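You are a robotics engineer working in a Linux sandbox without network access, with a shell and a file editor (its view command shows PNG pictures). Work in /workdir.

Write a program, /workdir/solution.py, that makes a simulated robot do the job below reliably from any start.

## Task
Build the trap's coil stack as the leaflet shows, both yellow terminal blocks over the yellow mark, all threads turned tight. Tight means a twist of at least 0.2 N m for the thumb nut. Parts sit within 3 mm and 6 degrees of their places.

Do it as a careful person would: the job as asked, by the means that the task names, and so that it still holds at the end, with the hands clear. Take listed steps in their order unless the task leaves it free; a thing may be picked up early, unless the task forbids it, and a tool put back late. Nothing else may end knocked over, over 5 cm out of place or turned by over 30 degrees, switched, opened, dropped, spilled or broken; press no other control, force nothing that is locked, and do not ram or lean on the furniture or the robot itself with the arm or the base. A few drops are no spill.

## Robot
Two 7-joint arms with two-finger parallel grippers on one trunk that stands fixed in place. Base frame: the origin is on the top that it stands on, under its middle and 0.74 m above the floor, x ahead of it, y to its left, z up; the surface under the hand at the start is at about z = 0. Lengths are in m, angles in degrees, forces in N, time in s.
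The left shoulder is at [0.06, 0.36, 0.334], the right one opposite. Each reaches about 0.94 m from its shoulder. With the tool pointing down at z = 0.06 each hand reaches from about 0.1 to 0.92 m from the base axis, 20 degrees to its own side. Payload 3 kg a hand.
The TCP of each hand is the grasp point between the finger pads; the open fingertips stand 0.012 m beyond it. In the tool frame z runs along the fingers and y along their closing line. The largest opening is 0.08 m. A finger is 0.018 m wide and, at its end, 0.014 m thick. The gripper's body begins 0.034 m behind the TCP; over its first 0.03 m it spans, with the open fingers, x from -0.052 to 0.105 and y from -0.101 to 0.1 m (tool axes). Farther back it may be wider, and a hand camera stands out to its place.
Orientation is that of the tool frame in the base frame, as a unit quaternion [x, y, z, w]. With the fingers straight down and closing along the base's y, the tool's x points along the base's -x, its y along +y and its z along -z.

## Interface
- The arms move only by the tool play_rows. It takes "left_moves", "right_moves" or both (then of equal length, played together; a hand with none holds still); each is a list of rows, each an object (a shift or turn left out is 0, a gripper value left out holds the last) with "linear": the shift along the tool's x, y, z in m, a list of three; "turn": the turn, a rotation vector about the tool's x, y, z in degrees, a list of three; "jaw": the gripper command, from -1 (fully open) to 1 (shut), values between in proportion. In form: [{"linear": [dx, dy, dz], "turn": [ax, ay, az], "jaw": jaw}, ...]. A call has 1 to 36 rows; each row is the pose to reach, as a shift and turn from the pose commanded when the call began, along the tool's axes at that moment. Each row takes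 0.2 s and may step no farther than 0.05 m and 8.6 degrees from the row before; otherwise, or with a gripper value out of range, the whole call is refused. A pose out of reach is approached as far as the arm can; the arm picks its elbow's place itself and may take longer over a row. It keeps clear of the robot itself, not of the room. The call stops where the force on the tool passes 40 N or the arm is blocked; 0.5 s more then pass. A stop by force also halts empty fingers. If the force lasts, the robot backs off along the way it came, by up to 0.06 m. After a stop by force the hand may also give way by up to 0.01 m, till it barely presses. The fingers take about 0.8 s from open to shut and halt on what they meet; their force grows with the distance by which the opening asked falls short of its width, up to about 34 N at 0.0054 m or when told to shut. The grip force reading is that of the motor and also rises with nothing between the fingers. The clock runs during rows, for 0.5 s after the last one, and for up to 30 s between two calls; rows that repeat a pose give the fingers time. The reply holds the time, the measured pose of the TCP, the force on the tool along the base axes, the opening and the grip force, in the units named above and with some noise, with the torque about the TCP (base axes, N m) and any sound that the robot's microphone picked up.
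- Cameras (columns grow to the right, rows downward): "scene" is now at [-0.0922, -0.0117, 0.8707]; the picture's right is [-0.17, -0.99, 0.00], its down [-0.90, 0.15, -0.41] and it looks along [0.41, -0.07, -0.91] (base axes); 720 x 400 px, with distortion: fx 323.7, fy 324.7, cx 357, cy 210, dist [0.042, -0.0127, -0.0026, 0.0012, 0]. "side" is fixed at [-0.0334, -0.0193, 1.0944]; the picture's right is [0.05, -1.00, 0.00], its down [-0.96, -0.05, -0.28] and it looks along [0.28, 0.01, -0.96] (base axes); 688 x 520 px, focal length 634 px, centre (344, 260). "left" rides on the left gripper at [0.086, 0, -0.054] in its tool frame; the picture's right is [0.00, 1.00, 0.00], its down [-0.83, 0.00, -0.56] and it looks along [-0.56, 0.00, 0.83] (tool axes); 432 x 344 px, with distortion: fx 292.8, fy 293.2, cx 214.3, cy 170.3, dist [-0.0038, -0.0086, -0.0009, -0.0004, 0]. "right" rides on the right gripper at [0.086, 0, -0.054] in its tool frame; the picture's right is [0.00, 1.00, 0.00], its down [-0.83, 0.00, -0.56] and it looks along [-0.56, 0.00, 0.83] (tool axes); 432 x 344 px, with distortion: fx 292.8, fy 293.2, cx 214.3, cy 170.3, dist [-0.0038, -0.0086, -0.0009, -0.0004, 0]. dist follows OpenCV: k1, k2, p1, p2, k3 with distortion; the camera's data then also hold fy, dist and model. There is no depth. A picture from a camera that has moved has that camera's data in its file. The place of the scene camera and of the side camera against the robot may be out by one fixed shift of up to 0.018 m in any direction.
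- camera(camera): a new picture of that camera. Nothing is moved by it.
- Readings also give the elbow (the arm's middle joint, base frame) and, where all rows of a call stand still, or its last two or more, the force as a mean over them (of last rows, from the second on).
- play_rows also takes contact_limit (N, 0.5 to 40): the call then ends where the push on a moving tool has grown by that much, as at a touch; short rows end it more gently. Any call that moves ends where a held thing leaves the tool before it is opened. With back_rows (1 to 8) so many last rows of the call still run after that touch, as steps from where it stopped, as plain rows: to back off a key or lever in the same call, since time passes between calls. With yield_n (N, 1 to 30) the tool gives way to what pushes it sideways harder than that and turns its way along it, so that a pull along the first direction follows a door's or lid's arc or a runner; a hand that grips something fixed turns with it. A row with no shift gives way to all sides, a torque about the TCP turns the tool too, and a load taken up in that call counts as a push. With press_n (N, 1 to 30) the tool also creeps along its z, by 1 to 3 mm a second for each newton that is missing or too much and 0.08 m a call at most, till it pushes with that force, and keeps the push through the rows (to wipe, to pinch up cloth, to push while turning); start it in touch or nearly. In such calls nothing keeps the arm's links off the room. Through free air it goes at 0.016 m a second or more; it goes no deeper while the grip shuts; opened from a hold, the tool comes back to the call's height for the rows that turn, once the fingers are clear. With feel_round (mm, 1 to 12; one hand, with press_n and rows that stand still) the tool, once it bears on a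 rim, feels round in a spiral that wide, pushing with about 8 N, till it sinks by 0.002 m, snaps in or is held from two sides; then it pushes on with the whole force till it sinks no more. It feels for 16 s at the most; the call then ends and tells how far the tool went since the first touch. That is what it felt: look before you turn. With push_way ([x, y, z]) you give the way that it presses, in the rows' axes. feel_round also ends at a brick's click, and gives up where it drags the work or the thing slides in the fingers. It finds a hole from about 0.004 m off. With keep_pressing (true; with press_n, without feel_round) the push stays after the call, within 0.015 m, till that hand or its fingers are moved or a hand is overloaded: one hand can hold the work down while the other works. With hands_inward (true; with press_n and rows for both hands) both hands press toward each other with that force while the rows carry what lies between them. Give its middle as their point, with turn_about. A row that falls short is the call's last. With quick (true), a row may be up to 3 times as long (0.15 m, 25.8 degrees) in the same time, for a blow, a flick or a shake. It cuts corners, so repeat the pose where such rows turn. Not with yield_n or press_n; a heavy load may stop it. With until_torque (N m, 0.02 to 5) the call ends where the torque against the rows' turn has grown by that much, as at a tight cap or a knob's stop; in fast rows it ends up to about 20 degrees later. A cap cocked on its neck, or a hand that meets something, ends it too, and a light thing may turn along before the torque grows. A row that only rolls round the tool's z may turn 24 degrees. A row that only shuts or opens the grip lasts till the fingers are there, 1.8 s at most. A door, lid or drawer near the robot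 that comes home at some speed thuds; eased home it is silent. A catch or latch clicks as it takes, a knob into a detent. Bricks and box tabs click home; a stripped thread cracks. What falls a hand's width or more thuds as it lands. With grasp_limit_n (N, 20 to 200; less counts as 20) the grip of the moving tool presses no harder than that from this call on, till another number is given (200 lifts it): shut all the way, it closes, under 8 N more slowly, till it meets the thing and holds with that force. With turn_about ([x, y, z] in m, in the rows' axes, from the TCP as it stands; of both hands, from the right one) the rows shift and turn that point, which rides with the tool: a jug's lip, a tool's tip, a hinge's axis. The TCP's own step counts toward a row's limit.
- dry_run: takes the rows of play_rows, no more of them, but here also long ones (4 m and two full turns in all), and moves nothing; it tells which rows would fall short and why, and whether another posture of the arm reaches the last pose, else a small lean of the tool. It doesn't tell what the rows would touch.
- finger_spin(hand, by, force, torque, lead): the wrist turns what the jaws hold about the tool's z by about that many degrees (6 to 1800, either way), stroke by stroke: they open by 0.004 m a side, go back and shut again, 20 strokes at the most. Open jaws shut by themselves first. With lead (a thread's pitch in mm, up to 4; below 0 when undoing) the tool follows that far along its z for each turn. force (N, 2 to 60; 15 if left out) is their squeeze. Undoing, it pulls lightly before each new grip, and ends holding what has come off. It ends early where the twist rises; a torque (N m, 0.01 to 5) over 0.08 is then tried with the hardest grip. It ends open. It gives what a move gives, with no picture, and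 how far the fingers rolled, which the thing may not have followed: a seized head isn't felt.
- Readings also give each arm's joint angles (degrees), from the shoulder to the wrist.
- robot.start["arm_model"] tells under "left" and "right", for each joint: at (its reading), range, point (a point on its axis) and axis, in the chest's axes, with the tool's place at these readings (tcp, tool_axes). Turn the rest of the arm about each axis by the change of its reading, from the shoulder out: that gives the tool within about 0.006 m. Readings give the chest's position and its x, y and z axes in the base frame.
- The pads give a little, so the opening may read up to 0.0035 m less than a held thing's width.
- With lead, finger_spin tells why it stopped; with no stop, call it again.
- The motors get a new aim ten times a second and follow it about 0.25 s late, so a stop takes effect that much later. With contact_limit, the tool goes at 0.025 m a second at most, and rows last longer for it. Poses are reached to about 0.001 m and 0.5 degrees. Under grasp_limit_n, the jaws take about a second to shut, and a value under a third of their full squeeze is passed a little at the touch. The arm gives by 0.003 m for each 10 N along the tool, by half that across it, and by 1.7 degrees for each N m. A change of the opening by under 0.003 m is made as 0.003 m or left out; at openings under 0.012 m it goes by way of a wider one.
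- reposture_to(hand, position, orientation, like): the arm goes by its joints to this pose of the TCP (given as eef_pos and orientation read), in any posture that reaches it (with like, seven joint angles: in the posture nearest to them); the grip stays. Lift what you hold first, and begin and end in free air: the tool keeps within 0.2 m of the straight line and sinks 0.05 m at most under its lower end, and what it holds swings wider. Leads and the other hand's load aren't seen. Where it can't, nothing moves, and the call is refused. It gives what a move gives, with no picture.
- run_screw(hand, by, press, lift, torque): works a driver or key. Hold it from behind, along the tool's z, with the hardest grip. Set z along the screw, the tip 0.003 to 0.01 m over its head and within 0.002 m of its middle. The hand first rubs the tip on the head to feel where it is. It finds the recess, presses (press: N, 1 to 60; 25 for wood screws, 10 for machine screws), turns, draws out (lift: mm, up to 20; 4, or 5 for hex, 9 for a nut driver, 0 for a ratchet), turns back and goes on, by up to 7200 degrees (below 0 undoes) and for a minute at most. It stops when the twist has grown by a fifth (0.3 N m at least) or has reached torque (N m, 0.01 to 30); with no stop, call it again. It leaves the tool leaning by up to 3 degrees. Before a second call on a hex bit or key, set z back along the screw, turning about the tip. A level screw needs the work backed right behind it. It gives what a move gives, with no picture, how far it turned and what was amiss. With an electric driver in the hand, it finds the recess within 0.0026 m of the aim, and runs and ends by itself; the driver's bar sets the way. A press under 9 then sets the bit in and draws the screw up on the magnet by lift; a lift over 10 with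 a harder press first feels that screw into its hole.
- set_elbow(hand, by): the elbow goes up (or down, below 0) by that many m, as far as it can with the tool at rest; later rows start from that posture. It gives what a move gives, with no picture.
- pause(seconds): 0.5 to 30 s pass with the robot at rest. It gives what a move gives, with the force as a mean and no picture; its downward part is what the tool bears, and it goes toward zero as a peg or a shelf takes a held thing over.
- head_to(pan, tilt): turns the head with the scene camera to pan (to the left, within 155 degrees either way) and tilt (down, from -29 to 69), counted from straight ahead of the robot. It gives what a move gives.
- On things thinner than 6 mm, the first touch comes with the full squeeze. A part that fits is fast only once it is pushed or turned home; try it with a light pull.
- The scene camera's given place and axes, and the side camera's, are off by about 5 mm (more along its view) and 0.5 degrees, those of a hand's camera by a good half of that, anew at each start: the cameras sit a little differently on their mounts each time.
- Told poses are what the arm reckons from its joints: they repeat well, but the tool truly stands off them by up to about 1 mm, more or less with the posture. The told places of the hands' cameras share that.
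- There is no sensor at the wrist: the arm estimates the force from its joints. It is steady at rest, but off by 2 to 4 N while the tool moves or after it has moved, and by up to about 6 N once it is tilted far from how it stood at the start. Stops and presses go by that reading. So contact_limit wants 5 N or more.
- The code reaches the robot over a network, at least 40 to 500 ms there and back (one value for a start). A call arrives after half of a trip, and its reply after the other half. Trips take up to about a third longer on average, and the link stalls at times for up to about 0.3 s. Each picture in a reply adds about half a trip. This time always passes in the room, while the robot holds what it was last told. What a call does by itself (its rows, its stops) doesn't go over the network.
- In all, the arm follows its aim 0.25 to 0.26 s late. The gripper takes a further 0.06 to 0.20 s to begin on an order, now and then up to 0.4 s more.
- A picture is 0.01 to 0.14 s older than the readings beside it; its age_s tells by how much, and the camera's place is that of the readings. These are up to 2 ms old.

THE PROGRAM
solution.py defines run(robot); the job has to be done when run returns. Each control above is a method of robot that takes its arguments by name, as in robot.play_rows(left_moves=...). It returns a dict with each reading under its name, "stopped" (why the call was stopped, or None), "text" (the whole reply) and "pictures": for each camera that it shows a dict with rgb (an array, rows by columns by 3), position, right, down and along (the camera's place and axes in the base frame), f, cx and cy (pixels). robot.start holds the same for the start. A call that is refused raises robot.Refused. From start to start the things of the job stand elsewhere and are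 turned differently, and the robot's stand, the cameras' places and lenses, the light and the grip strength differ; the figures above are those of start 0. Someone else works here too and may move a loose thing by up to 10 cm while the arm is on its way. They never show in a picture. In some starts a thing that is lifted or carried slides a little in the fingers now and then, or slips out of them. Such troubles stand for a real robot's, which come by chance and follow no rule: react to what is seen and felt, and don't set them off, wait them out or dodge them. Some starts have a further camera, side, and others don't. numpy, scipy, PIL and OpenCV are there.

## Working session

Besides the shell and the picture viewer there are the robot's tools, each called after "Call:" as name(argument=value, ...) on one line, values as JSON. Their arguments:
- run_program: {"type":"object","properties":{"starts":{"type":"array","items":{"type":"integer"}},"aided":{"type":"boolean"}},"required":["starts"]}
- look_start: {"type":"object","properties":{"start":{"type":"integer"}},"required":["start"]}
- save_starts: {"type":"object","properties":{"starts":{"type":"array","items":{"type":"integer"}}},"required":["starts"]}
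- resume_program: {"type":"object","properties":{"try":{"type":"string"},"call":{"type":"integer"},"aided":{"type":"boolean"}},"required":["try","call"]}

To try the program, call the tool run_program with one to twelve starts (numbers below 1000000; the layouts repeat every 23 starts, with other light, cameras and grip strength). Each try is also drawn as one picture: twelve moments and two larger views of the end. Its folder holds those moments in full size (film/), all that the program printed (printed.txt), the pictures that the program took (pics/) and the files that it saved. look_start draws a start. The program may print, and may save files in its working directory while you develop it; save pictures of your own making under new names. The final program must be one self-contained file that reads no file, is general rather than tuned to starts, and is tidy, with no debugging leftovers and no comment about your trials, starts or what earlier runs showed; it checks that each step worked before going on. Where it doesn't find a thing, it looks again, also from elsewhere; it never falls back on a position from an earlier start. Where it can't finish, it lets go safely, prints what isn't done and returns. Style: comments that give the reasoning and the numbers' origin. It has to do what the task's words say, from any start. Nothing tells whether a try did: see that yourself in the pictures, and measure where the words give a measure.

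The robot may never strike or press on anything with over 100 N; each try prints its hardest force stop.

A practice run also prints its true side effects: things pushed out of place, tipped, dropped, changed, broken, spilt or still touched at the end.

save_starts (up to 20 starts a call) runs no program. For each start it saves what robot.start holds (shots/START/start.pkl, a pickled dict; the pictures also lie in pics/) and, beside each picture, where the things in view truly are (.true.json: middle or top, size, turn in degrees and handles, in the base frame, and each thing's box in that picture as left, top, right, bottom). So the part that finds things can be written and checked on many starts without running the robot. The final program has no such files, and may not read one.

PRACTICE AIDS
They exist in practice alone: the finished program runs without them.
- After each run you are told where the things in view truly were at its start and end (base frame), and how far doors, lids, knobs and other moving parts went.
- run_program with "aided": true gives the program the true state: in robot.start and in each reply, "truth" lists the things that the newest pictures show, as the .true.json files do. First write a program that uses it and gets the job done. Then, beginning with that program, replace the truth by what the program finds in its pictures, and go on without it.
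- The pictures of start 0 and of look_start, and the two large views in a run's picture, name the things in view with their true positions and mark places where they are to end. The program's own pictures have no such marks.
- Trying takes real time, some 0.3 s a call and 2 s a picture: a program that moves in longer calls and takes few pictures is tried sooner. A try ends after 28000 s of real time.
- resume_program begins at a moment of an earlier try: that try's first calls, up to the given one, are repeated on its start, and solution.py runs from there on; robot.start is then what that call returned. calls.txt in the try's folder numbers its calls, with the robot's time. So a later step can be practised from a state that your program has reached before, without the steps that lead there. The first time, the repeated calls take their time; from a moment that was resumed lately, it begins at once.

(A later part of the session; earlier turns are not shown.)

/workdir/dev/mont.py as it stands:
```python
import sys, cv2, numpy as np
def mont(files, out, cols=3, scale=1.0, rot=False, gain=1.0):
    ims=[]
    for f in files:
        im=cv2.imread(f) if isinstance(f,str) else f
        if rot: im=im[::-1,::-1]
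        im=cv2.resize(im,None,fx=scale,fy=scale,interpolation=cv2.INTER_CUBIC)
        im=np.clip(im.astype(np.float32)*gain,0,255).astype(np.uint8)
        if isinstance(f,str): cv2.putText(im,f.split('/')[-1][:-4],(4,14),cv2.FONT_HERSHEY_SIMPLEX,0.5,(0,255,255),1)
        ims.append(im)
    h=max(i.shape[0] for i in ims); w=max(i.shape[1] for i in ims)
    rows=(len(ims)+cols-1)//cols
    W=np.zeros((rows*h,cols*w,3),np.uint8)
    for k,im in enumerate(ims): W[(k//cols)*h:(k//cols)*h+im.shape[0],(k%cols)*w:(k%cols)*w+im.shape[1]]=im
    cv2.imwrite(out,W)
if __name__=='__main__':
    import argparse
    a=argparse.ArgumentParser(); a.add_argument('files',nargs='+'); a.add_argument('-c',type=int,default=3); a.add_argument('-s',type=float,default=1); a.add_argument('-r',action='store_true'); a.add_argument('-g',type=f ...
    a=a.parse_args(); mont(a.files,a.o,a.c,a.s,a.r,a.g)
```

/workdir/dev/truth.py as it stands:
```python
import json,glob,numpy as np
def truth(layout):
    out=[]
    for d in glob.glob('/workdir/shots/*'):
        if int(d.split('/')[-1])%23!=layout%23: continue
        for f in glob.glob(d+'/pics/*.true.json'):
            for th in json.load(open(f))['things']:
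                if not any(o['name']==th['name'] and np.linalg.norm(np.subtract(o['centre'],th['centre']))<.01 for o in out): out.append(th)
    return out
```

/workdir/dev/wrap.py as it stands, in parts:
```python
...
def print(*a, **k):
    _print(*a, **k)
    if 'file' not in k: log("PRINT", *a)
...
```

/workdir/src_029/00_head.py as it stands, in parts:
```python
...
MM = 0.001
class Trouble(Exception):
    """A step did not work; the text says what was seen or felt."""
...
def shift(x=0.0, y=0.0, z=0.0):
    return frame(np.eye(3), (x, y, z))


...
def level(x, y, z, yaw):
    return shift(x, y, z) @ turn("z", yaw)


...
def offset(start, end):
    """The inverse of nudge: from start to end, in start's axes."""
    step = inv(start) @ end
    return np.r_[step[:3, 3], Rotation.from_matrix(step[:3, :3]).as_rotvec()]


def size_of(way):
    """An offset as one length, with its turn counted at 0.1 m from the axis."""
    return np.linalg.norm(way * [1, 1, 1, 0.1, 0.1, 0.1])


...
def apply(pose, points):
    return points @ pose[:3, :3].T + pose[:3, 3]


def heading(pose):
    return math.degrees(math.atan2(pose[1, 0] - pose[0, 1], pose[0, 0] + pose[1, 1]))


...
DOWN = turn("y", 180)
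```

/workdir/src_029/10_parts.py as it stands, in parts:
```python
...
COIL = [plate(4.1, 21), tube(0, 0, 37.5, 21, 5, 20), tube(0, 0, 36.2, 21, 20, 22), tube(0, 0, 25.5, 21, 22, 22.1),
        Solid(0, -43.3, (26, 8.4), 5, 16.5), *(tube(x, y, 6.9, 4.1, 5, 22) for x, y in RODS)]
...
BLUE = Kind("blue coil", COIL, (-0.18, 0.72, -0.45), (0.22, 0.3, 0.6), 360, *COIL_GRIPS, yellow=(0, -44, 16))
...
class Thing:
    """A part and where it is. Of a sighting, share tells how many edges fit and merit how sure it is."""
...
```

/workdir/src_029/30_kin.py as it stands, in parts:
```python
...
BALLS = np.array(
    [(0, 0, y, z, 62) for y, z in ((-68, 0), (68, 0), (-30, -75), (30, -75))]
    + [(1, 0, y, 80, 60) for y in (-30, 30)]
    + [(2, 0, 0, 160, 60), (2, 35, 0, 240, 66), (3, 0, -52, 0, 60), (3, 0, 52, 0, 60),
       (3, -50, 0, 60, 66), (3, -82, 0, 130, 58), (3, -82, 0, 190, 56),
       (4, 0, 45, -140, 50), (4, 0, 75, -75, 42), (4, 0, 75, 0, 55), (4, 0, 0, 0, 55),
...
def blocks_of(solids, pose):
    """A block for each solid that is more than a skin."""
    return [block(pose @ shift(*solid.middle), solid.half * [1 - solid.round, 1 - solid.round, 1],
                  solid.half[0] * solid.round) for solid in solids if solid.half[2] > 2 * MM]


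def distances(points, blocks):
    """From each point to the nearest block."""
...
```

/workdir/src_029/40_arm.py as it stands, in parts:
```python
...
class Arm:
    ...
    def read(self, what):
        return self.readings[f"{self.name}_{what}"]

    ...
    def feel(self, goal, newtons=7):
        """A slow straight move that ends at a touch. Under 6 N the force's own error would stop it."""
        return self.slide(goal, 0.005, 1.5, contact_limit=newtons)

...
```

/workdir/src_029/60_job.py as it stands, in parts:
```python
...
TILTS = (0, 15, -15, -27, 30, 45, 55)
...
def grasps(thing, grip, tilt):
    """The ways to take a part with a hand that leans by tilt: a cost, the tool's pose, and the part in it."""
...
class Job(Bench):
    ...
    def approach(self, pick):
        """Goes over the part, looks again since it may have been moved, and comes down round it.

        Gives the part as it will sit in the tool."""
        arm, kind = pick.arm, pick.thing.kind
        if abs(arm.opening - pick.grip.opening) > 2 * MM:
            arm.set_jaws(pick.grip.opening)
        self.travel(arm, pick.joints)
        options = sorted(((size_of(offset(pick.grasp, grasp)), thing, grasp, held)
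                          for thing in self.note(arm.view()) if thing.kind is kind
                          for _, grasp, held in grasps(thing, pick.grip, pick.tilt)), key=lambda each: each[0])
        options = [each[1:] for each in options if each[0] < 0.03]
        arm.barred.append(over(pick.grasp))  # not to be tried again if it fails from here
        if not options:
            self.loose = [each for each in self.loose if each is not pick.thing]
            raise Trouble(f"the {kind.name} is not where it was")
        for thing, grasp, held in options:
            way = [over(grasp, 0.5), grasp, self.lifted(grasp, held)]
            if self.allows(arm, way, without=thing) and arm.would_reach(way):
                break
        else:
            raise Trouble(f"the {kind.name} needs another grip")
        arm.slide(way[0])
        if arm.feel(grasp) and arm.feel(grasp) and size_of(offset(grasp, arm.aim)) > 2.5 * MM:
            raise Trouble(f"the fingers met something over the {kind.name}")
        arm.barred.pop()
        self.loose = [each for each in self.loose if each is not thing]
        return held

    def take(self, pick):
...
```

```bash
cd /workdir; grep -n "PRINT\|choose_pick\|DRY" runs/031_start706/log.txt | sed -n '18,60p' | cut -c1-190; echo; ls -d runs/*_start16 runs/*_start131 runs/*_start246 runs/*_start476 2>/dev/null; for d in runs/*_start16 runs/*_start131; do echo == $d; grep "choose_pick.*blue\|PRINT" $d/log.txt | cut -c1-150 | head -12; done; cat runs/026_start246/printed.txt; cat src/30_kin.py
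```

```text
374:[ 539.1|   798] PRINT Trying again: the fingers met something over the blue coil.
382:[ 548.8|   815]   choose_pick (0.3s) right blue coil at [ 194.48 -465.39] tilt -27  cost 15.04
392:[ 566.7|   851] PRINT Trying again: the blue coil needs another grip.
402:[ 598.1|   886] PRINT Trying again: neither arm can reach the blue coil.
406:[ 606.1|   898]   choose_pick (0.4s) right blue coil at [ 194.73 -465.79] tilt -15  cost 14.18
431:[ 637.1|   929] PRINT Trying again: no way was found for the right arm.
440:[ 651.2|   948]   choose_pick (0.4s) right blue coil at [ 194.78 -465.64] tilt 15  cost 15.11
465:[ 682.1|   976] PRINT Trying again: no way was found for the right arm.
475:[ 697.4|   998]   choose_pick (0.4s) right blue coil at [ 194.61 -465.64] tilt 55  cost 7.94
485:[ 724.2|  1025] PRINT Trying again: the fingers met something over the blue coil.
495:[ 735.9|  1044]   choose_pick (0.4s) right blue coil at [ 194.7  -465.58] tilt 55  cost 14.10
503:[ 752.0|  1068] DRY right hand would fall short: row 2 (row 2: the arm would meet the robot's body; short by 0.023 m and 0.0 degrees; another posture of the arm reaches the last pose)
507:[ 763.1|  1074] PRINT Trying again: the fingers met something over the blue coil.
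515:[ 772.9|  1091]   choose_pick (0.3s) right blue coil at [ 194.66 -465.65] tilt -27  cost 14.88
527:[ 795.8|  1141] DRY right hand would fall short: row 2 (row 2: the arm would meet the robot's body; short by 0.031 m and 0.0 degrees; another posture of the arm reaches the last pose)
528:[ 795.8|  1141] PRINT Trying again: the blue coil needs another grip.
540:[ 829.1|  1164] PRINT Trying again: neither arm can reach the blue coil.
544:[ 836.9|  1178]   choose_pick (0.4s) right blue coil at [ 194.44 -465.7 ] tilt -15  cost 14.19
566:[ 867.7|  1207] PRINT Trying again: no way was found for the right arm.
576:[ 881.3|  1227]   choose_pick (0.5s) right blue coil at [ 194.62 -465.55] tilt 15  cost 14.99
600:[ 911.6|  1256] PRINT Trying again: no way was found for the right arm.
611:[ 928.6|  1278]   choose_pick (0.3s) right blue coil at [ 194.56 -465.81] tilt 55  cost 7.89
624:[ 957.0|  1310]   choose_pick (0.2s) right blue coil at [240.  80.] tilt 0  cost 1.46
633:[ 972.5|  1329]   choose_pick (0.3s) right blue coil at [240.  80.] tilt 0  cost 1.52
658:[1007.2|  1382]   choose_pick (0.8s) right clamp plate at [ 457.8  -566.24] tilt 0  cost 0.77
683:[1039.0|  1433]   choose_pick (2.6s) right thumb nut at [ 481.4  -418.64] tilt 0  cost 1.21
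716:[1225.9|  1752]   choose_pick (1.6s) left thumb nut at [ 334.93 -348.92] tilt 0  cost 1.83
749:[1417.4|  2031]   choose_pick (1.3s) left thumb nut at [ 283.48 -289.28] tilt 0  cost 1.41
781:[1623.3|  2292]   choose_pick (2.4s) right thumb nut at [ 223.41 -587.42] tilt 0  cost 4.95
818:[1834.1|  2556] PRINT The stack is built and its four nuts are tight.
819:[1834.1|  2556] PRINT end t=1834 real=2556

runs/013_start16
runs/014_start16
runs/015_start16
runs/023_start16
runs/026_start246
== runs/013_start16
[ 153.0|   223] PRINT Trying again: the spacer sleeve is not where it was.
[ 184.6|   267] PRINT Trying again: the spacer sleeve is not where it was.
[ 191.4|   276] PRINT Trying again: the spacer sleeve is not where it was.
[ 203.7|   292] PRINT Trying again: the right arm fell short of its aim.
[ 212.3|   302] PRINT Trying again: no way was found for the right arm.
[ 275.4|   389] PRINT Trying again: the spacer sleeve is not where it was.
[ 283.0|   400] PRINT Trying again: the spacer sleeve is not where it was.
[ 290.5|   411] PRINT Trying again: the spacer sleeve is not where it was.
[ 297.8|   422] PRINT Trying again: the spacer sleeve is not where it was.
[ 305.0|   433] PRINT Trying again: the spacer sleeve is not where it was.
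[ 312.3|   444] PRINT Trying again: the spacer sleeve is not where it was.
[ 319.7|   455] PRINT Trying again: the spacer sleeve is not where it was.
== runs/014_start16
[ 244.8|   427] PRINT Trying again: the right arm fell short of its aim.
[ 253.3|   439] PRINT Trying again: the right arm fell short of its aim.
[ 320.8|   555]   choose_pick (0.5s) left blue coil at [ 196.48 -462.78] tilt 45 cost 6.76
[ 330.8|   566] PRINT Trying again: no way was found for the left arm.
[ 330.8|   567]   choose_pick (0.4s) right blue coil at [ 196.48 -462.78] tilt 55 cost 7.97
[ 349.5|   592]   choose_pick (0.2s) right blue coil at [ 280. -480.] tilt 0 cost 3.13
[ 361.3|   611]   choose_pick (0.2s) right blue coil at [ 280. -480.] tilt 0 cost 3.22
[1016.8|  1799] PRINT Trying again: no way was found for the right arm.
[1225.4|  2040] PRINT The stack is built and its four nuts are tight.
[1225.4|  2040] PRINT end t=1225 real=2040
== runs/015_start16
[ 489.6|   636] PRINT 574 probes
[ 489.6|   636] PRINT end t=490 real=636
== runs/023_start16
[  73.9|   115] PRINT FORCED DROP of red coil step 0 at base [ 91. -60. 143.]
[  73.9|   115] PRINT Trying again: forced slip.
[ 179.4|   304] PRINT FORCED DROP of cell cradle step 1 at base [ 18. 133. 128.]
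[ 179.4|   304] PRINT Trying again: forced slip.
[ 278.7|   473] PRINT FORCED DROP of glass cell step 2 at base [-58. -51. 140.]
[ 278.7|   473] PRINT Trying again: forced slip.
[ 361.1|   633] PRINT FORCED DROP of spacer sleeve step 3 at base [ 14.  91. 148.]
[ 361.1|   633] PRINT Trying again: forced slip.
[ 429.6|   757] PRINT Trying again: the spacer sleeve is not where it was.
[ 507.8|   869] PRINT Trying again: the spacer sleeve is not where it was.
[ 611.5|   998] PRINT Looking from elsewhere: no way was found for the left arm.
[ 642.3|  1031] PRINT Looking from elsewhere: no way was found for the right arm.
== runs/*_start131
Trying again: the spacer sleeve is not where it was.
Trying again: the spacer sleeve is not where it was.
Looking from elsewhere: no way was found for the left arm.
Trying again: the blue coil is not where it was.
Trying again: no way was found for the right arm.
Trying again: no way was found for the right arm.
Trying again: the fingers met something over the blue coil.
The stack is built and its four nuts are tight.

# ---------------------------------------------------------------- the arms' shape and reach

# Link lengths and joint ranges as the robot's arm model gives them, with all joints at zero.
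# The left arm is the mirror image of the right one.
UPPER_ARM = np.array([0.0825, 0, 0.316])
FOREARM = np.array([-0.0825, 0, 0.384])
WRIST = np.array([-0.088, 0, 0.207])
# Joint 2 is cut short where reposture_to stops keeping to the posture asked for, and joint 6 where
# the hand nears the forearm.
LOWEST = np.array([-164, -70, -164, 6, -164, -33, -209])
HIGHEST = np.array([164, 99, 164, 174, 164, 130, 119])

# Balls that cover the right arm: link, x, y, z, radius (mm). Links 0 to 2 are counted from the
# shoulder, 3 from the elbow, 4 and 5 from the wrist, and 6, the gripper and its camera, from the TCP.
BALLS = np.array(
    [(0, 0, y, z, 62) for y, z in ((-68, 0), (68, 0), (-30, -75), (30, -75))]
    + [(1, 0, y, 80, 60) for y in (-30, 30)]
    + [(2, 0, 0, 160, 60), (2, 35, 0, 240, 66), (3, 0, -52, 0, 60), (3, 0, 52, 0, 60),
       (3, -50, 0, 60, 66), (3, -82, 0, 130, 58), (3, -82, 0, 190, 56),
       (4, 0, 45, -140, 50), (4, 0, 75, -75, 42), (4, 0, 75, 0, 55), (4, 0, 0, 0, 55),
       (5, -45, 0, 0, 55), (5, -88, 0, -5, 50), (5, -88, 0, 40, 48),
       (6, 0, 0, -120, 45), (6, 0, -58, -125, 32), (6, 0, 58, -125, 32),
       (6, 0, -91, -45, 12), (6, 0, 91, -45, 12), (6, -30, 0, -58, 22),
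       (6, 86, 0, -54, 20), (6, 52, 0, -68, 16), (6, 72, 0, -85, 18)]
    + [(6, 0, y, -64, 30) for y in (-75, -45, -15, 15, 45, 75)], float) * [1, MM, MM, MM, MM]


def finger_balls(opening):
    """Balls round both fingers, which are 14 mm thick at the end and thicker toward the root."""
    return np.array([(6, 0, side * (opening / 2 + out), z, radius) for side in (-1, 1)
                     for out, z, radius in ((0.007, 0.002, 0.011), (0.009, -0.013, 0.012),
                                            (0.013, -0.026, 0.014))])


def load_balls(held):
    """Balls round a part whose pose is given in the tool's frame."""
    steps = [np.linspace(0.012 - a, a - 0.012, 4) if a > 0.015 else [0] for a in held.kind.half[:2]]
    middles = apply(held.middle(), np.array(list(itertools.product(*steps, [0]))))
    return np.c_[np.full(len(middles), 6), middles, np.full(len(middles), 0.016)]


class Linkage:
    """Where an arm's links are for given joint angles (degrees), and the other way round."""

    def __init__(self, side):
        self.side = side  # 1 for the left arm, -1 for the right
        self.shoulder = np.array([0.06, 0.36 * side, 0.334])
        self.sense = np.array([-side, 1, -side, 1, -side, 1, -side])

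    def links(self, joints):
        """Axes and origins of the seven links, for one posture or an array of them."""
        angles = np.radians(joints) * self.sense
        axes = list(itertools.accumulate((spin("zy"[i % 2], angles[..., i]) for i in range(7)), np.matmul))
        elbow = self.shoulder + axes[2] @ UPPER_ARM
        wrist = elbow + axes[3] @ FOREARM
        shoulder = np.broadcast_to(self.shoulder, elbow.shape)
        return axes, [shoulder] * 3 + [elbow, wrist, wrist, wrist + axes[5] @ WRIST]

    def tool(self, joints):
        axes, origins = self.links(joints)
        return frame(axes[6], origins[6])

    def balls(self, joints, balls):
        """The balls' middles in the base frame: postures by balls by 3."""
        axes, origins = (np.stack(part, 1)[:, balls[:, 0].astype(int)] for part in self.links(joints))
        local = balls[:, 1:4].copy()
        local[balls[:, 0] < 6, 1] *= -self.side
        return origins + np.einsum("knij,nj->kni", axes, local)

    def postures(self, pose):
        """All postures that give this tool pose, with joint 7 stepped through its range.

        Joint 7 fixes the wrist's place, that fixes the elbow's bend, and the line from the
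        shoulder to the wrist, seen from both sides of the wrist, then fixes joints 5 and 6."""
        q7 = np.radians(np.arange(LOWEST[6], HIGHEST[6], 1.5)) * self.sense[6]
        hand = pose[:3, :3] @ spin("z", -q7)
        span = pose[:3, 3] - hand @ WRIST - self.shoulder
        upper, fore = np.linalg.norm(UPPER_ARM), np.linalg.norm(FOREARM)
        found = []
        with np.errstate(invalid="ignore", divide="ignore"):
            q4 = (np.arccos(((span ** 2).sum(1) - upper ** 2 - fore ** 2) / (2 * upper * fore))
                  + math.atan2(UPPER_ARM[0], UPPER_ARM[2]) - math.atan2(FOREARM[0], FOREARM[2]))
            from_arm = spin("y", -q4) @ UPPER_ARM + FOREARM
            from_hand = np.einsum("nji,nj->ni", hand, span)
            for flip in (1, -1):
                q6 = (np.arctan2(-from_hand[:, 0], from_hand[:, 2])
                      + flip * np.arccos(from_arm[:, 2] / np.hypot(from_hand[:, 0], from_hand[:, 2])))
                between = np.einsum("nij,nj->ni", spin("y", q6), from_hand)
                q5 = np.arctan2(0, from_arm[:, 0]) - np.arctan2(between[:, 1], between[:, 0])
                m = hand @ spin("y", -q6) @ spin("z", -q5) @ spin("y", -q4)
                for k in (1, -1):
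                    found.append(np.c_[np.arctan2(k * m[:, 1, 2], k * m[:, 0, 2]), k * np.arccos(m[:, 2, 2]),
                                       np.arctan2(k * m[:, 2, 1], -k * m[:, 2, 0]), q4, q5, q6, q7])
            joints = (np.degrees(np.vstack(found)) * self.sense - LOWEST) % 360 + LOWEST
            return joints[(joints <= HIGHEST).all(1)]

    def follow(self, joints, pose):
        """The postures along a straight move, which the arm makes with the least joint motion."""
        start = self.tool(joints)
        way = offset(start, pose)
        steps = 1 + int(max(np.linalg.norm(way[:3]) / 0.012, np.linalg.norm(way[3:]) / 0.1))
        path = [joints]
        for k in [*range(1, steps + 1), steps]:
            axes, origins = self.links(path[-1])
            pivots = np.array([axes[i][:, (2, 1)[i % 2]] for i in range(7)]) * self.sense[:, None]
            jacobian = np.vstack([np.cross(pivots, origins[6] - np.array(origins)).T, pivots.T])
            error = offset(frame(axes[6], origins[6]), start @ nudge(way * k / steps))
            error = np.r_[axes[6] @ error[:3], axes[6] @ error[3:]]
            path.append(path[-1] + np.degrees(np.linalg.pinv(jacobian) @ error))


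def room_to_limits(joints):
    return np.minimum(joints - LOWEST, HIGHEST - joints).min(-1)


def awkwardness(joints):
    """A cost for postures near a joint's limit, twisted far from elbow-up, or with the wrist bent back."""
    near = np.exp(-np.minimum(joints - LOWEST, HIGHEST - joints) / 6).sum(-1)
    return 3 * near + ((joints[..., [0, 2, 4]] / [200, 130, 160]) ** 2).sum(-1) + (joints[..., 5] < 12)


def block(pose, half, radius=0.0):
    """An obstacle: a box with these half sizes, grown by radius in its own x and y."""
    return inv(pose), half, radius


def blocks_of(solids, pose):
    """A block for each solid that is more than a skin."""
    return [block(pose @ shift(*solid.middle), solid.half * [1 - solid.round, 1 - solid.round, 1],
                  solid.half[0] * solid.round) for solid in solids if solid.half[2] > 2 * MM]


def distances(points, blocks):
    """From each point to the nearest block."""
    poses, halves, radii = (np.array(part, np.float32) for part in zip(*blocks))
    local = points.reshape(-1, 3).astype(np.float32) @ poses[:, :3, :3].reshape(-1, 3).T
    beyond = np.maximum(np.abs(local + poses[:, :3, 3].ravel()) - halves.ravel(), 0) ** 2
    across = np.maximum(np.sqrt(beyond[:, 0::3] + beyond[:, 1::3]) - radii, 0)
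    return np.sqrt((across ** 2 + beyond[:, 2::3]).min(1)).reshape(points.shape[:-1])


def pedestal(side):
    """An arm's fixed column and the foot that trails behind it, as the cameras show them."""
    return [block(shift(0.06, 0.36 * side, 0.15), (0, 0, 0.15), 0.064),
            block(shift(0.0, 0.36 * side, 0.04), (0.06, 0.005, 0.045), 0.07),
            block(shift(-0.03, 0.36 * side, 0.01), (0.045, 0.075, 0.012), 0.02)]


# The head's post: a round foot, a plate on it, a bar that leans back by 10 degrees, and the head.
POST = [block(shift(0, 0, 0.045), (0, 0, 0.045), 0.05),
        block(shift(-0.016, 0, 0.1), (0.09, 0.025, 0.012)),
        block(shift(0, 0, 0.11) @ turn("y", -10) @ shift(z=0.36), (0, 0, 0.36), 0.024),
        block(shift(-0.12, 0, 0.87), (0, 0, 0.08), 0.11)]

SHY = 15 * MM  # the robot seldom agrees to go nearer to itself than this


def keep_out(side):
    """Round each column's foot the robot keeps more room than it needs; dry_run gave the size."""
    return block(shift(0.069, 0.35 * side, 0.06), (0, 0, 0.06), 0.081)


class Space:
    """Tells where one arm may be, with what it holds, and finds ways there.

    other: blocks for the other arm. barred: tool poses that the robot would not go to."""

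    def __init__(self, linkage, blocks, other, opening, held=None, barred=()):
        self.linkage, self.barred = linkage, barred
        self.blocks = blocks + POST
        self.own = pedestal(linkage.side) + [keep_out(linkage.side)]
        self.other = other + pedestal(-linkage.side) + [keep_out(-linkage.side)]
        self.hand = np.vstack([BALLS, finger_balls(opening)])
        self.laden = np.vstack([self.hand, load_balls(held)]) if held else self.hand

    def room(self, joints, at_work=False):
        """For each posture, the least room to the things round it, and that to the robot itself.

        In case something has been overlooked, the links stay 60 mm over the table and the hand
        30 mm. At work the fingers may come down to it, and their load is meant to touch."""
        balls = self.hand if at_work else self.laden
        link, radius = balls[:, 0], balls[:, 4]
        middles = self.linkage.balls(joints, balls)

        def to(blocks, first_link):
            return (distances(middles[:, link >= first_link], blocks) - radius[link >= first_link]).min(1)

        height = middles[..., 2] - radius - np.where(link < 6, 0.06, 0 if at_work else 0.03)
        outer, inner = link >= 4, link <= 2
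        pairs = np.linalg.norm(middles[:, outer, None] - middles[:, None, inner], axis=3)
        pairs -= radius[outer, None] + radius[inner]
        # With the wrist nearly over the shoulder, joint 1 is ill defined and the robot goes its own way.
        off_axis = np.hypot(*(self.linkage.links(joints)[1][4] - self.linkage.shoulder)[:, :2].T) - 0.11
        return (np.minimum(to(self.blocks, 1), height[:, :len(BALLS) if at_work else None].min(1)),
                np.min([pairs.min((1, 2)), off_axis, to(self.own, 3), to(self.other, 2)], 0))

    def allows(self, path, spare=1):
        """Whether a straight move through these postures is smooth, in range and touches nothing.

        A plan asks for some to spare, since the true move will differ a little from it."""
        return (room_to_limits(path).min() > 1.5 * spare and np.abs(np.diff(path, axis=0)).max() < 26 / spare
                and np.min(self.room(path, True)) > 0.5 * MM)

    def reach(self, start, end, near):
        """The cheapest posture at start from which a straight move gets to end: (cost, joints)."""
        options = self.linkage.postures(end)
        options = options[room_to_limits(options) > 3]
        from_barred = np.array([size_of(offset(start, pose)) for pose in self.barred])
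        if not len(options) or (from_barred < 0.02).any():
            return None
        things, itself = self.room(options, True)
        cost = (awkwardness(options) + np.abs(options - near).max(1) / 300 + 4 * np.exp(-from_barred / 0.04).sum()
                + 3 * np.exp(-things / 0.012) + 3 * np.exp((SHY - itself) / 0.012))
        cost[np.minimum(things, itself) < 2.5 * MM] = np.inf
        for _ in range(6):
            if cost.min() == np.inf:
                break
            best = options[cost.argmin()]
            path = self.linkage.follow(best, start)
            if self.allows(path, 2) and np.min(self.room(path[-1:])) > 0.008:
                return cost.min() + awkwardness(path[-1]) / 2, path[-1]
            cost[np.abs(options - best).max(1) < 15] = np.inf
        return None

    def route(self, start, goal, rng, direct=True):
        """Postures from start to goal, with a free straight line in joint space between each two."""
        def clearance(path):
            things, itself = self.room(path)
            return np.minimum(things, itself - SHY)

        ends = np.array([start, goal])
        at_ends = clearance(ends) - 0.001
        steepest = max(60, *(slant(self.linkage.tool(q) @ DOWN) + 10 for q in (start, goal)))

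        def roomy(path):  # 15 mm off everything, or less close to an end that has less
            need = (at_ends + np.abs(path[:, None] - ends).max(2) * 0.0005).min(1)
            return (clearance(path) >= np.minimum(need, 0.015)).all()

        def free(a, b):
            path = np.linspace(a, b, 2 + int(np.abs(a - b).max() / 1.5))
            if self.linkage.links(path)[0][6][:, 2, 2].max() > -math.cos(math.radians(steepest)):
                return False
            return roomy(path[::5]) and roomy(path)

        def shorten(path):
            if len(path) <= 2:
                return path
            last = next(k for k in range(len(path) - 1, 0, -1) if k == 1 or free(path[0], path[k]))
            return path[:1] + shorten(path[last:])

        if direct:  # straight there, or else over things
            over = [self.linkage.follow(q, raised(self.linkage.tool(q), 0.08))[-1] for q in ends]
            for between in ([], over[:1], over[1:], over):
                path = [start, *between, goal]
                if all(room_to_limits(q) > 2 for q in between) and all(map(free, path, path[1:])):
                    return path
        # Two trees grow from the ends, toward postures strewn ever wider round the direct line.
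        trees, tips = [[[start]], [[goal]]], [start[None], goal[None]]

        def nearest(side, posture):
            return trees[side][np.abs(tips[side] - posture).sum(1).argmin()]

        for k in range(9000):
            side = k % 2
            aim = start + (goal - start) * rng.random() + rng.normal(0, 12 + min(k / 8, 45), 7)
            aim = np.clip(aim, LOWEST + 3, HIGHEST - 3)
            branch = nearest(side, aim)
            aim = branch[-1] + (aim - branch[-1]) * min(1, rng.uniform(10, 60) / np.abs(aim - branch[-1]).max())
            if not (roomy(aim[None]) and free(branch[-1], aim)):
                continue
            trees[side].append(branch + [aim])
            tips[side] = np.vstack([tips[side], aim])
            facing = nearest(1 - side, aim)
            if free(aim, facing[-1]):
                path = (branch + [aim] + facing[::-1])[::1 - 2 * side]
                return shorten(path) if direct else path
        return Nonegrep: runs/*_start131/log.txt: No such file or directory
```

```bash
cd /workdir; grep -n "contact_limit': 7\|grasp_limit" runs/031_start706/log.txt | awk -F: '$1>350 && $1<625' | cut -c1-150; echo; grep -v "refine" runs/031_start705/log.txt | grep -B9 -A3 "cannot go on" | cut -c1-200; echo; grep -v "refine\|repost" runs/031_start703/log.txt | sed -n '/thumb nut slipped/,$p' | grep -v "play_r\|finger" | cut -c1-170 | head -40
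```

```text
352:[ 498.6|   747] #221 play_r r {'contact_limit': 7} p=[ 194.1 -468.5   23.3] F=[-2.2, 0.8, 0.7] gap=79.6/0.1   row 11: TOUCH
353:[ 499.8|   749] #222 play_r r {'contact_limit': 7} p=[ 194.6 -468.9   23.1] F=[-1.3, 2.3, 1.6] gap=79.6/0.1   row 1: TOUCH
372:[ 537.7|   796] #234 play_r r {'contact_limit': 7} p=[ 194.1 -469.8   23.9] F=[-1.3, 3.3, -1.8] gap=79.6/0.1   row 10: TOUCH
373:[ 539.1|   798] #235 play_r r {'contact_limit': 7} p=[ 194.2 -468.8   23.5] F=[-0.5, 3.9, -1.0] gap=79.6/0.0   row 2: TOUCH
483:[ 723.0|  1024] #296 play_r r {'contact_limit': 7} p=[ 194.3 -469.1   23.8] F=[-1.0, 1.4, 1.2] gap=79.6/0.1   row 11: TOUCH
484:[ 724.2|  1025] #297 play_r r {'contact_limit': 7} p=[ 194.4 -469.1   23.7] F=[-1.0, 3.0, -0.7] gap=79.6/0.0   row 1: TOUCH
505:[ 761.8|  1072] #310 play_r r {'contact_limit': 7} p=[ 193.9 -469.3   23.9] F=[-2.3, 3.7, 0.0] gap=79.6/0.0   row 10: TOUCH
506:[ 763.1|  1074] #311 play_r r {'contact_limit': 7} p=[ 193.9 -469.2   23.7] F=[-1.8, 3.8, 0.5] gap=79.6/0.1   row 2: TOUCH
619:[ 952.6|  1302] #375 play_r r {'contact_limit': 7} p=[ 193.9 -468.9   23.2] F=[-2.0, 2.2, 1.6] gap=79.6/0.1   row 11: TOUCH
620:[ 953.8|  1304] #376 play_r r {'contact_limit': 7} p=[ 194.1 -468.9   23. ] F=[-2.5, 2.5, 0.6] gap=79.6/0.0   row 1: TOUCH
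621:[ 955.6|  1307] #377 play_r r {'grasp_limit_n': 200} p=[ 194.1 -469.    23.4] F=[-2.2, 2.0, -1.0] gap=72.1/42.0   

[ 147.7|   251] #66 play_r l {'contact_limit': 7} p=[417.2 612.5  24.6] F=[-0.6, 1.3, 0.4] gap=36.9/0.0   
[ 149.4|   253] #67 play_r l {'grasp_limit_n': 20} p=[417.2 612.4  24.6] F=[-0.7, 1.4, 0.5] gap=21.6/17.3   
[ 150.8|   255] #68 play_r l  p=[417.4 612.   94.7] F=[1.6, 1.9, -2.2] gap=21.6/16.9   
[ 150.8|   255]   choose_entry (0.0s) cost 3.86 turn 0 drop 0
[ 150.8|   255]   route (0.1s) 3 postures
[ 154.5|   262] #69 repost l  p=[577.8 265.9 219.4] F=[0.9, 3.1, -2.3] gap=21.6/17.1 dq=3.0 q=[-57.  11.  69. 132. -23.  42.   5.]  
[ 156.5|   266] #70 repost l  p=[348.6 149.1 152.6] F=[2.1, 2.5, -2.2] gap=21.6/17.3 dq=2.0 q=[-81.  28. 108. 161. -47.  39. -21.]  
[ 156.5|   268] #71 camera left
[ 156.5|   269]   grip glass cell [-0.26  0.08 -3.37 -0.1  -0.66 -0.58] share~0.75
[ 156.5|   269] PRINT Trying again: the glass cell cannot go on as it is held.
[ 156.5|   270]   choose_pick (0.3s) right glass cell at [400. -80.] tilt 0  cost 2.24
[ 156.5|   270]   route (0.0s) 3 postures
[ 159.7|   274] #72 repost l  p=[348.4 149.9 232.1] F=[-0.2, 1.6, -3.1] gap=21.6/17.3 dq=0.6 q=[-89.  43. 122. 158. -44.  57. -21.]  
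--
[ 183.4|   310] #85 play_r l  p=[399.8 -80.8  94.8] F=[-1.4, 1.5, -2.2] gap=21.6/17.3   
[ 183.4|   310]   choose_entry (0.0s) cost 3.79 turn 180 drop 0
[ 183.4|   310]   route (0.0s) 4 postures
[ 184.7|   312] #86 repost l  p=[399.6 -81.9 174.7] F=[0.4, 1.4, -3.0] gap=21.6/17.8 dq=0.2 q=[ 25.  16.  27. 125. -11.  41.  30.]  
[ 187.2|   316] #87 repost l  p=[338.4  42.  130.5] F=[-0.8, 0.4, -1.6] gap=21.6/17.6 dq=1.6 q=[-32.  29.  75. 141. -27.  49.   4.]  
[ 189.7|   320] #88 repost l  p=[348.9 150.1 231.8] F=[1.4, 0.8, -1.5] gap=21.6/17.5 dq=1.9 q=[-90.  42. 123. 158. -42.  57. -22.]  
[ 191.1|   322] #89 repost l  p=[348.7 148.9 152.6] F=[-0.1, 0.7, -0.7] gap=21.6/17.9 dq=2.0 q=[-81.  28. 108. 161. -47.  39. -21.]  
[ 191.1|   323] #90 camera left
[ 191.1|   324]   grip glass cell [ 1.59 -0.08 -3.64 -0.03  1.76 -0.7 ] share~0.70
[ 191.1|   324] PRINT Trying again: the glass cell cannot go on as it is held.
[ 191.1|   324]   choose_pick (0.1s) right glass cell at [ 400. -120.] tilt 0  cost 2.35
[ 191.1|   325]   route (0.0s) 3 postures
[ 194.2|   328] #91 repost l  p=[349.2 149.6 232.6] F=[-1.1, 1.2, -3.0] gap=21.6/17.4 dq=0.6 q=[-89.  43. 122. 157. -43.  58. -21.]  

[ 788.1|  1308] PRINT Trying again: the left arm fell short of its aim.
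[ 789.7|  1310] #252 camera left
[ 789.7|  1313]   note (2.1s) nut 260.0,-247.9,-0 m0.50
[ 789.7|  1314]   choose_pick (1.1s) left thumb nut at [ 259.99 -247.86] tilt 0  cost 0.94
[ 796.0|  1320] #255 camera left
[ 796.0|  1321]   note (0.9s) nut 260.0,-248.4,-0 m0.68
[ 804.4|  1329]   choose_entry (0.2s) cost 2.24 turn 105 drop 0
[ 804.4|  1329]   route (0.0s) 3 postures
[ 808.0|  1335] #262 camera left
[ 808.0|  1335]   grip thumb nut [ 0.03  0.17 -0.29 -0.03 -0.06 -0.  ] share~0.87
[ 985.0|  1661] #275 camera left
[ 985.0|  1662]   choose_pick (0.8s) left thumb nut at [ 214.29 -328.  ] tilt 0  cost 4.13
[ 988.8|  1667] #277 camera left
[ 988.8|  1668]   note (0.1s) nut 212.2,-332.3,0 m0.64
[ 988.8|  1668] DRY left hand would fall short: row 1, 2, 3 (row 1: the arm would meet the robot's body; short by 0.022 m and 0.0 degrees; no clear posture reaches the la
[ 988.8|  1669] DRY left hand would fall short: row 1, 2, 3 (row 1: the arm would meet the robot's body; short by 0.009 m and 4.0 degrees; no clear posture reaches the la
[ 988.8|  1669] DRY left hand would fall short: row 1, 2, 3 (row 1: the arm would meet the robot's body; short by 0.028 m and 12.0 degrees; no clear posture reaches the l
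[ 988.8|  1669] PRINT Trying again: the thumb nut needs another grip.
[ 988.8|  1671]   choose_pick (1.5s) left thumb nut at [ 212.21 -332.32] tilt 0  cost 5.21
[ 988.8|  1671]   route (0.0s) 3 postures
[ 994.9|  1676]   route (0.0s) 3 postures
[ 996.5|  1678]   route (0.0s) 3 postures
[ 998.2|  1679]   route (0.0s) 3 postures
[1000.2|  1682] PRINT Trying again: no way was found for the left arm.
[1000.2|  1684]   choose_pick (2.6s) left thumb nut at [ 212.21 -332.32] tilt 0  cost 8.83
[1004.6|  1688]   route (0.0s) 3 postures
[1006.1|  1690]   route (0.0s) 3 postures
[1009.7|  1694]   route (0.0s) 3 postures
[1013.0|  1699] PRINT Trying again: no way was found for the left arm.
[1018.5|  1706] #291 camera left
[1018.5|  1707]   note (1.2s) nut 212.9,-332.4,-0 m0.45
[1018.5|  1709]   choose_pick (2.6s) left thumb nut at [ 212.88 -332.41] tilt 0  cost 11.42
[1018.5|  1709]   route (0.0s) 3 postures
[1029.3|  1718]   route (0.0s) 3 postures
[1030.7|  1720]   route (0.0s) 3 postures
[1032.5|  1721]   route (0.0s) 3 postures
[1036.0|  1724] PRINT Trying again: no way was found for the left arm.
[1036.0|  1724]   route (0.0s) 3 postures
[1042.8|  1731] #302 camera left
[1042.8|  1732]   note (1.2s) nut 212.9,-332.6,0 m0.45
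```

```bash
cd /workdir/dev; cat > t_706.py <<'EOF'
exec(open('lib.py').read())
import glob
for tilt in (30,45,55):
    th=Thing(BLUE, level(0,0,0,0))
    for cost,g,held in grasps(th, BLUE.grip, tilt)[:6]:
        b=np.vstack([BALLS[BALLS[:,0]==6]])
        d=distances(apply(g,b[:,1:4]), blocks_of(COIL, th.pose))-b[:,4]
        print(tilt, round(heading(g@DOWN)), 'tcp z',round(g[2,3]*1e3,1),'least room of the gripper body to the coil itself', round(d.min()*1e3,1), (b[d.argmin(),1:]*1e3).round())
EOF
python t_706.py
```

```text
30 90 tcp z 21.4 least room of the gripper body to the coil itself 19.4 [-30.   0. -58.  22.]
30 -90 tcp z 21.4 least room of the gripper body to the coil itself 19.2 [-30.   0. -58.  22.]
30 78 tcp z 21.4 least room of the gripper body to the coil itself 19.4 [-30.   0. -58.  22.]
30 102 tcp z 21.4 least room of the gripper body to the coil itself 19.4 [-30.   0. -58.  22.]
30 -102 tcp z 21.4 least room of the gripper body to the coil itself 18.9 [-30.   0. -58.  22.]
30 -78 tcp z 21.4 least room of the gripper body to the coil itself 18.9 [-30.   0. -58.  22.]
45 90 tcp z 21.3 least room of the gripper body to the coil itself 12.5 [-30.   0. -58.  22.]
45 -90 tcp z 21.3 least room of the gripper body to the coil itself 8.1 [-30.   0. -58.  22.]
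45 78 tcp z 21.3 least room of the gripper body to the coil itself 12.5 [-30.   0. -58.  22.]
45 102 tcp z 21.3 least room of the gripper body to the coil itself 12.5 [-30.   0. -58.  22.]
45 -102 tcp z 21.3 least room of the gripper body to the coil itself 7.3 [-30.   0. -58.  22.]
45 -78 tcp z 21.3 least room of the gripper body to the coil itself 7.3 [-30.   0. -58.  22.]
55 90 tcp z 20.8 least room of the gripper body to the coil itself 7.6 [  0. -45. -64.  30.]
55 -90 tcp z 20.8 least room of the gripper body to the coil itself 1.9 [-30.   0. -58.  22.]
55 78 tcp z 20.8 least room of the gripper body to the coil itself 5.9 [  0. -45. -64.  30.]
55 102 tcp z 20.8 least room of the gripper body to the coil itself 5.9 [  0.  45. -64.  30.]
55 -102 tcp z 20.8 least room of the gripper body to the coil itself 0.7 [-30.   0. -58.  22.]
55 -78 tcp z 20.8 least room of the gripper body to the coil itself 0.7 [-30.   0. -58.  22.]
```

```bash
cd /workdir; python - <<'EOF'
import re
def rd(f): return [(int(l.split()[0]), float(l.split()[1]), l.split()[3]) for l in open(f) if l[0].isdigit()]
a=rd('runs/030_start695/calls.txt'); b=rd('runs/031_start695/calls.txt')
print(len(a),len(b))
n=0
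for i in range(1,min(len(a),len(b))):
    da=a[i][1]-a[i-1][1]; db=b[i][1]-b[i-1][1]
    if a[i][2]!=b[i][2] or abs(da-db)>0.9:
        print(a[i], round(da,1), b[i], round(db,1)); n+=1
        if n>28: break
EOF
grep -n "finger" runs/031_start695/log.txt | cut -c1-200 | head -8
```

```text
295 295
(53, 117.2, 'dry_run') 2.4 (53, 114.7, 'dry_run') 1.5
(100, 195.5, 'play_rows') 3.4 (100, 194.9, 'play_rows') 6.0
(110, 212.5, 'reposture_to') 2.0 (110, 212.9, 'reposture_to') 3.2
(111, 214.4, 'reposture_to') 1.9 (111, 213.1, 'camera') 0.2
(112, 214.7, 'camera') 0.3 (112, 214.3, 'play_rows') 1.2
(114, 217.4, 'play_rows') 1.6 (114, 219.5, 'play_rows') 3.6
(115, 220.9, 'play_rows') 3.5 (115, 220.7, 'play_rows') 1.2
(117, 223.9, 'play_rows') 1.4 (117, 222.3, 'camera') 0.2
(118, 224.1, 'camera') 0.2 (118, 229.5, 'reposture_to') 7.2
(119, 231.2, 'reposture_to') 7.1 (119, 231.9, 'reposture_to') 2.4
(121, 235.8, 'reposture_to') 2.4 (121, 234.4, 'camera') 0.3
(122, 236.0, 'camera') 0.2 (122, 235.7, 'dry_run') 1.3
(125, 237.4, 'dry_run') 0.3 (125, 241.8, 'reposture_to') 5.5
(126, 242.3, 'reposture_to') 4.9 (126, 244.3, 'reposture_to') 2.5
(127, 244.5, 'reposture_to') 2.2 (127, 244.6, 'camera') 0.3
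(128, 244.7, 'camera') 0.2 (128, 245.3, 'dry_run') 0.7
(129, 246.1, 'dry_run') 1.4 (129, 245.6, 'dry_run') 0.3
(130, 246.4, 'dry_run') 0.3 (130, 250.9, 'reposture_to') 5.3
(131, 253.6, 'reposture_to') 7.2 (131, 254.0, 'reposture_to') 3.1
(138, 269.5, 'reposture_to') 9.4 (138, 265.3, 'reposture_to') 6.1
(142, 275.0, 'dry_run') 0.3 (142, 271.9, 'play_rows') 1.2
(143, 276.2, 'play_rows') 1.2 (143, 274.8, 'play_rows') 2.9
(144, 279.1, 'play_rows') 2.9 (144, 276.2, 'play_rows') 1.4
(146, 281.8, 'play_rows') 1.5 (146, 279.0, 'reposture_to') 1.4
(147, 283.3, 'reposture_to') 1.5 (147, 281.7, 'reposture_to') 2.7
(148, 287.6, 'reposture_to') 4.3 (148, 281.9, 'camera') 0.2
(149, 287.8, 'camera') 0.2 (149, 283.1, 'play_rows') 1.2
(151, 290.6, 'play_rows') 1.5 (151, 288.9, 'play_rows') 4.2
(152, 294.3, 'play_rows') 3.7 (152, 290.0, 'play_rows') 1.1
290:[ 442.8|   721] #190 finger l {'by': 1800, 'force': 15, 'torque': 0.3, 'lead': 1.0} p=[386.3 -96.6 115.6] F=[-0.2, -1.3, 2.2] gap=37.7/0.0  1140.0 
293:[ 506.7|   850] #193 finger l {'by': 1800, 'force': 15, 'torque': 0.3, 'lead': 1.0} p=[386.5 -96.6 111.2] F=[-0.4, -2.0, 0.9] gap=37.8/0.0  900.0 
296:[ 534.1|   911] #196 finger l {'by': 1800, 'force': 15, 'torque': 0.3, 'lead': 1.0} p=[385.8 -96.3 113.5] F=[0.4, -1.0, 1.4] gap=38.0/0.0  149.0 the twist at the wrist rose to the torque asked for
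323:[ 620.5|  1016] #214 finger l {'by': 1800, 'force': 15, 'torque': 0.3, 'lead': 1.0} p=[314.4  -2.6 114.8] F=[-0.2, -0.6, 1.7] gap=39.9/0.0  920.0 
326:[ 683.5|  1126] #217 finger l {'by': 1800, 'force': 15, 'torque': 0.3, 'lead': 1.0} p=[314.5  -1.9 112.7] F=[-0.7, -2.1, 1.0] gap=38.7/0.1  940.0 
329:[ 758.8|  1296] #220 finger l {'by': 1800, 'force': 15, 'torque': 0.3, 'lead': 1.0} p=[313.7  -2.3 116.2] F=[0.4, -0.4, 0.5] gap=37.6/0.1  833.0 the twist at the wrist rose to the torque asked for
355:[ 850.8|  1416] #237 finger l {'by': 1800, 'force': 15, 'torque': 0.3, 'lead': 1.0} p=[386.5  -2.8 115.4] F=[1.3, -1.5, 0.4] gap=37.7/0.1  1210.0 
358:[ 914.5|  1555] #240 finger l {'by': 1800, 'force': 15, 'torque': 0.3, 'lead': 1.0} p=[386.5  -2.5 112.5] F=[-0.6, -1.6, 1.7] gap=37.7/0.1  910.0 
```

```bash
cd /workdir; grep -n "#9[2-9] \|#10[0-4] " runs/031_start695/log.txt | cut -c1-170; sed -n '96,108p' runs/030_start695/calls.txt | tr '\n' ';'; echo; sed -n '96,108p' runs/031_start695/calls.txt | tr '\n' ';'; echo; grep -h "TOUCH" runs/031_start*/log.txt | grep "limit': 12" | wc -l;  grep -h "limit': 12" runs/031_start*/log.txt | wc -l; grep -h "TOUCH" runs/031_start*/log.txt | grep "limit': 12" | cut -c1-150 | head -12
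```

```text
131:[ 187.1|   338] #92 play_r r  p=[386.   -3.   75.5] F=[-0.2, -0.8, -0.3] gap=30.1/0.0   
132:[ 188.6|   340] #93 play_r r  p=[386.   -2.3 157.6] F=[-0.4, -0.2, 0.4] gap=30.1/0.1   
133:[ 188.6|   341] #94 camera right
137:[ 194.9|   352] #95 play_r l  p=[294.3 360.  629.1] F=[0.7, -0.5, 1.3] gap=30.1/0.1   
138:[ 197.7|   356] #96 repost r  p=[ 294.2 -360.3  628.8] F=[0.3, -1.3, 0.8] gap=30.1/0.0 dq=0.2 q=[  0. -47.   0. 114.   0. 113.   0.]  
139:[ 199.9|   358] #97 repost l  p=[540.6 466.6 432. ] F=[-1.3, 0.6, 0.4] gap=30.1/0.1 dq=1.6 q=[  5. -15.  -1. 128. -53.  74. -14.]  
140:[ 202.1|   360] #98 repost l  p=[535.6 342.2  82. ] F=[1.1, -0.2, 1.6] gap=30.1/0.1 dq=1.1 q=[  10.   17.   -2.  142. -105.   35.  -29.]  
141:[ 202.1|   362] #99 camera left
143:[ 204.2|   365] #100 play_r l  p=[542.1 346.   65.7] F=[0.8, -0.1, 0.9] gap=30.1/0.1   
144:[ 207.1|   368] #101 play_r l {'contact_limit': 7} p=[551.2 355.6  33.5] F=[-0.4, 0.4, 2.0] gap=30.1/0.0   
145:[ 208.3|   370] #102 play_r l {'grasp_limit_n': 200} p=[551.2 355.6  33.5] F=[-0.4, 0.4, 2.0] gap=14.7/29.4   
146:[ 209.7|   372] #103 play_r l  p=[532.2 336.4  98.4] F=[1.1, 0.1, 1.2] gap=14.7/28.6   
148:[ 212.9|   377] #104 repost l  p=[314.5  -5.2 161.1] F=[0.6, -1.8, 1.9] gap=14.7/28.6 dq=1.0 q=[ 43.  23.  22. 117. -25.  86. -12.]  
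96 189.0 s play_rows;97 190.2 s play_rows;98 191.8 s play_rows;99 192.1 s camera;100 195.5 s play_rows;101 198.3 s reposture_to;102 201.1 s reposture_to;103 202.8 s reposture_to;104 203.1 s camera;105 203.8 s dry_run;106 204.8 s play_rows;107 207.8 s play_rows;108 209.2 s play_rows;
96 185.9 s play_rows;97 187.1 s play_rows;98 188.6 s play_rows;99 188.9 s camera;100 194.9 s play_rows;101 197.7 s reposture_to;102 199.9 s reposture_to;103 202.1 s reposture_to;104 202.4 s camera;105 203.2 s dry_run;106 204.2 s play_rows;107 207.1 s play_rows;108 208.3 s play_rows;
3
96
[ 219.5|   387] #108 play_r l {'contact_limit': 12} p=[314.9  -5.   89. ] F=[0.8, -1.3, 0.6] gap=14.7/29.0   row 14: TOUCH
[ 299.7|   503] #146 play_r l {'contact_limit': 12} p=[296.9 134.9  88.5] F=[3.1, 2.2, -2.8] gap=14.0/40.8   row 14: TOUCH
[ 325.4|   520] #166 play_r l {'contact_limit': 12} p=[314.1 194.5  91.3] F=[-0.3, 2.0, -0.3] gap=14.3/35.9   row 13: TOUCH
```

```bash
cd /workdir; python - <<'EOF'
f='src/60_job.py'; s=open(f).read()
a='''        if arm.feel(grasp) and arm.feel(grasp) and size_of(offset(grasp, arm.aim)) > 2.5 * MM:
            raise Trouble(f"the fingers met something over the {kind.name}")
        arm.barred.pop()
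        self.loose = [each for each in self.loose if each is not thing]
        return held
'''
b='''        if arm.feel(grasp):  # the force's own error can stop it short
            arm.feel(grasp)
        # At the steepest lean the gripper's back may touch a plate early; the pads then still have 9 mm of it.
        short = offset(arm.aim, grasp)
        if size_of(short) > (6 if pick.tilt == max(TILTS) and not kind.small else 2.5) * MM:
            raise Trouble(f"the fingers met something over the {kind.name}")
        arm.barred.pop()
        self.loose = [each for each in self.loose if each is not thing]
        return held if kind.small else Thing(kind, shift(short[0], 0, short[2]) @ held.pose)
'''
assert s.count(a)==1
open(f,'w').write(s.replace(a,b))
EOF
python - <<'EOF'
# how much of the raised part the pads still cover when the hand stops 6 mm short at 55 degrees
import math
rise=6*math.cos(math.radians(55/2))
for name,top in (('coil',20),('cradle',16),('clamp',19.5)): print(name, round(top-6.5-rise,1))
EOF
```

```text
coil 8.2
cradle 4.2
clamp 7.7
```

```bash
cd /workdir; sed -i "s/may touch a plate early; the pads then still have 9 mm of it\./may touch a plate early; 6 mm leaves the pads 4 mm to hold./" src/60_job.py; grep -n "steepest lean" src/60_job.py; awk 'length>120' src/*.py; ./build.sh
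```

```text
151:        # At the steepest lean the gripper's back may touch a plate early; 6 mm leaves the pads 4 mm to hold.
2045 solution.py
```

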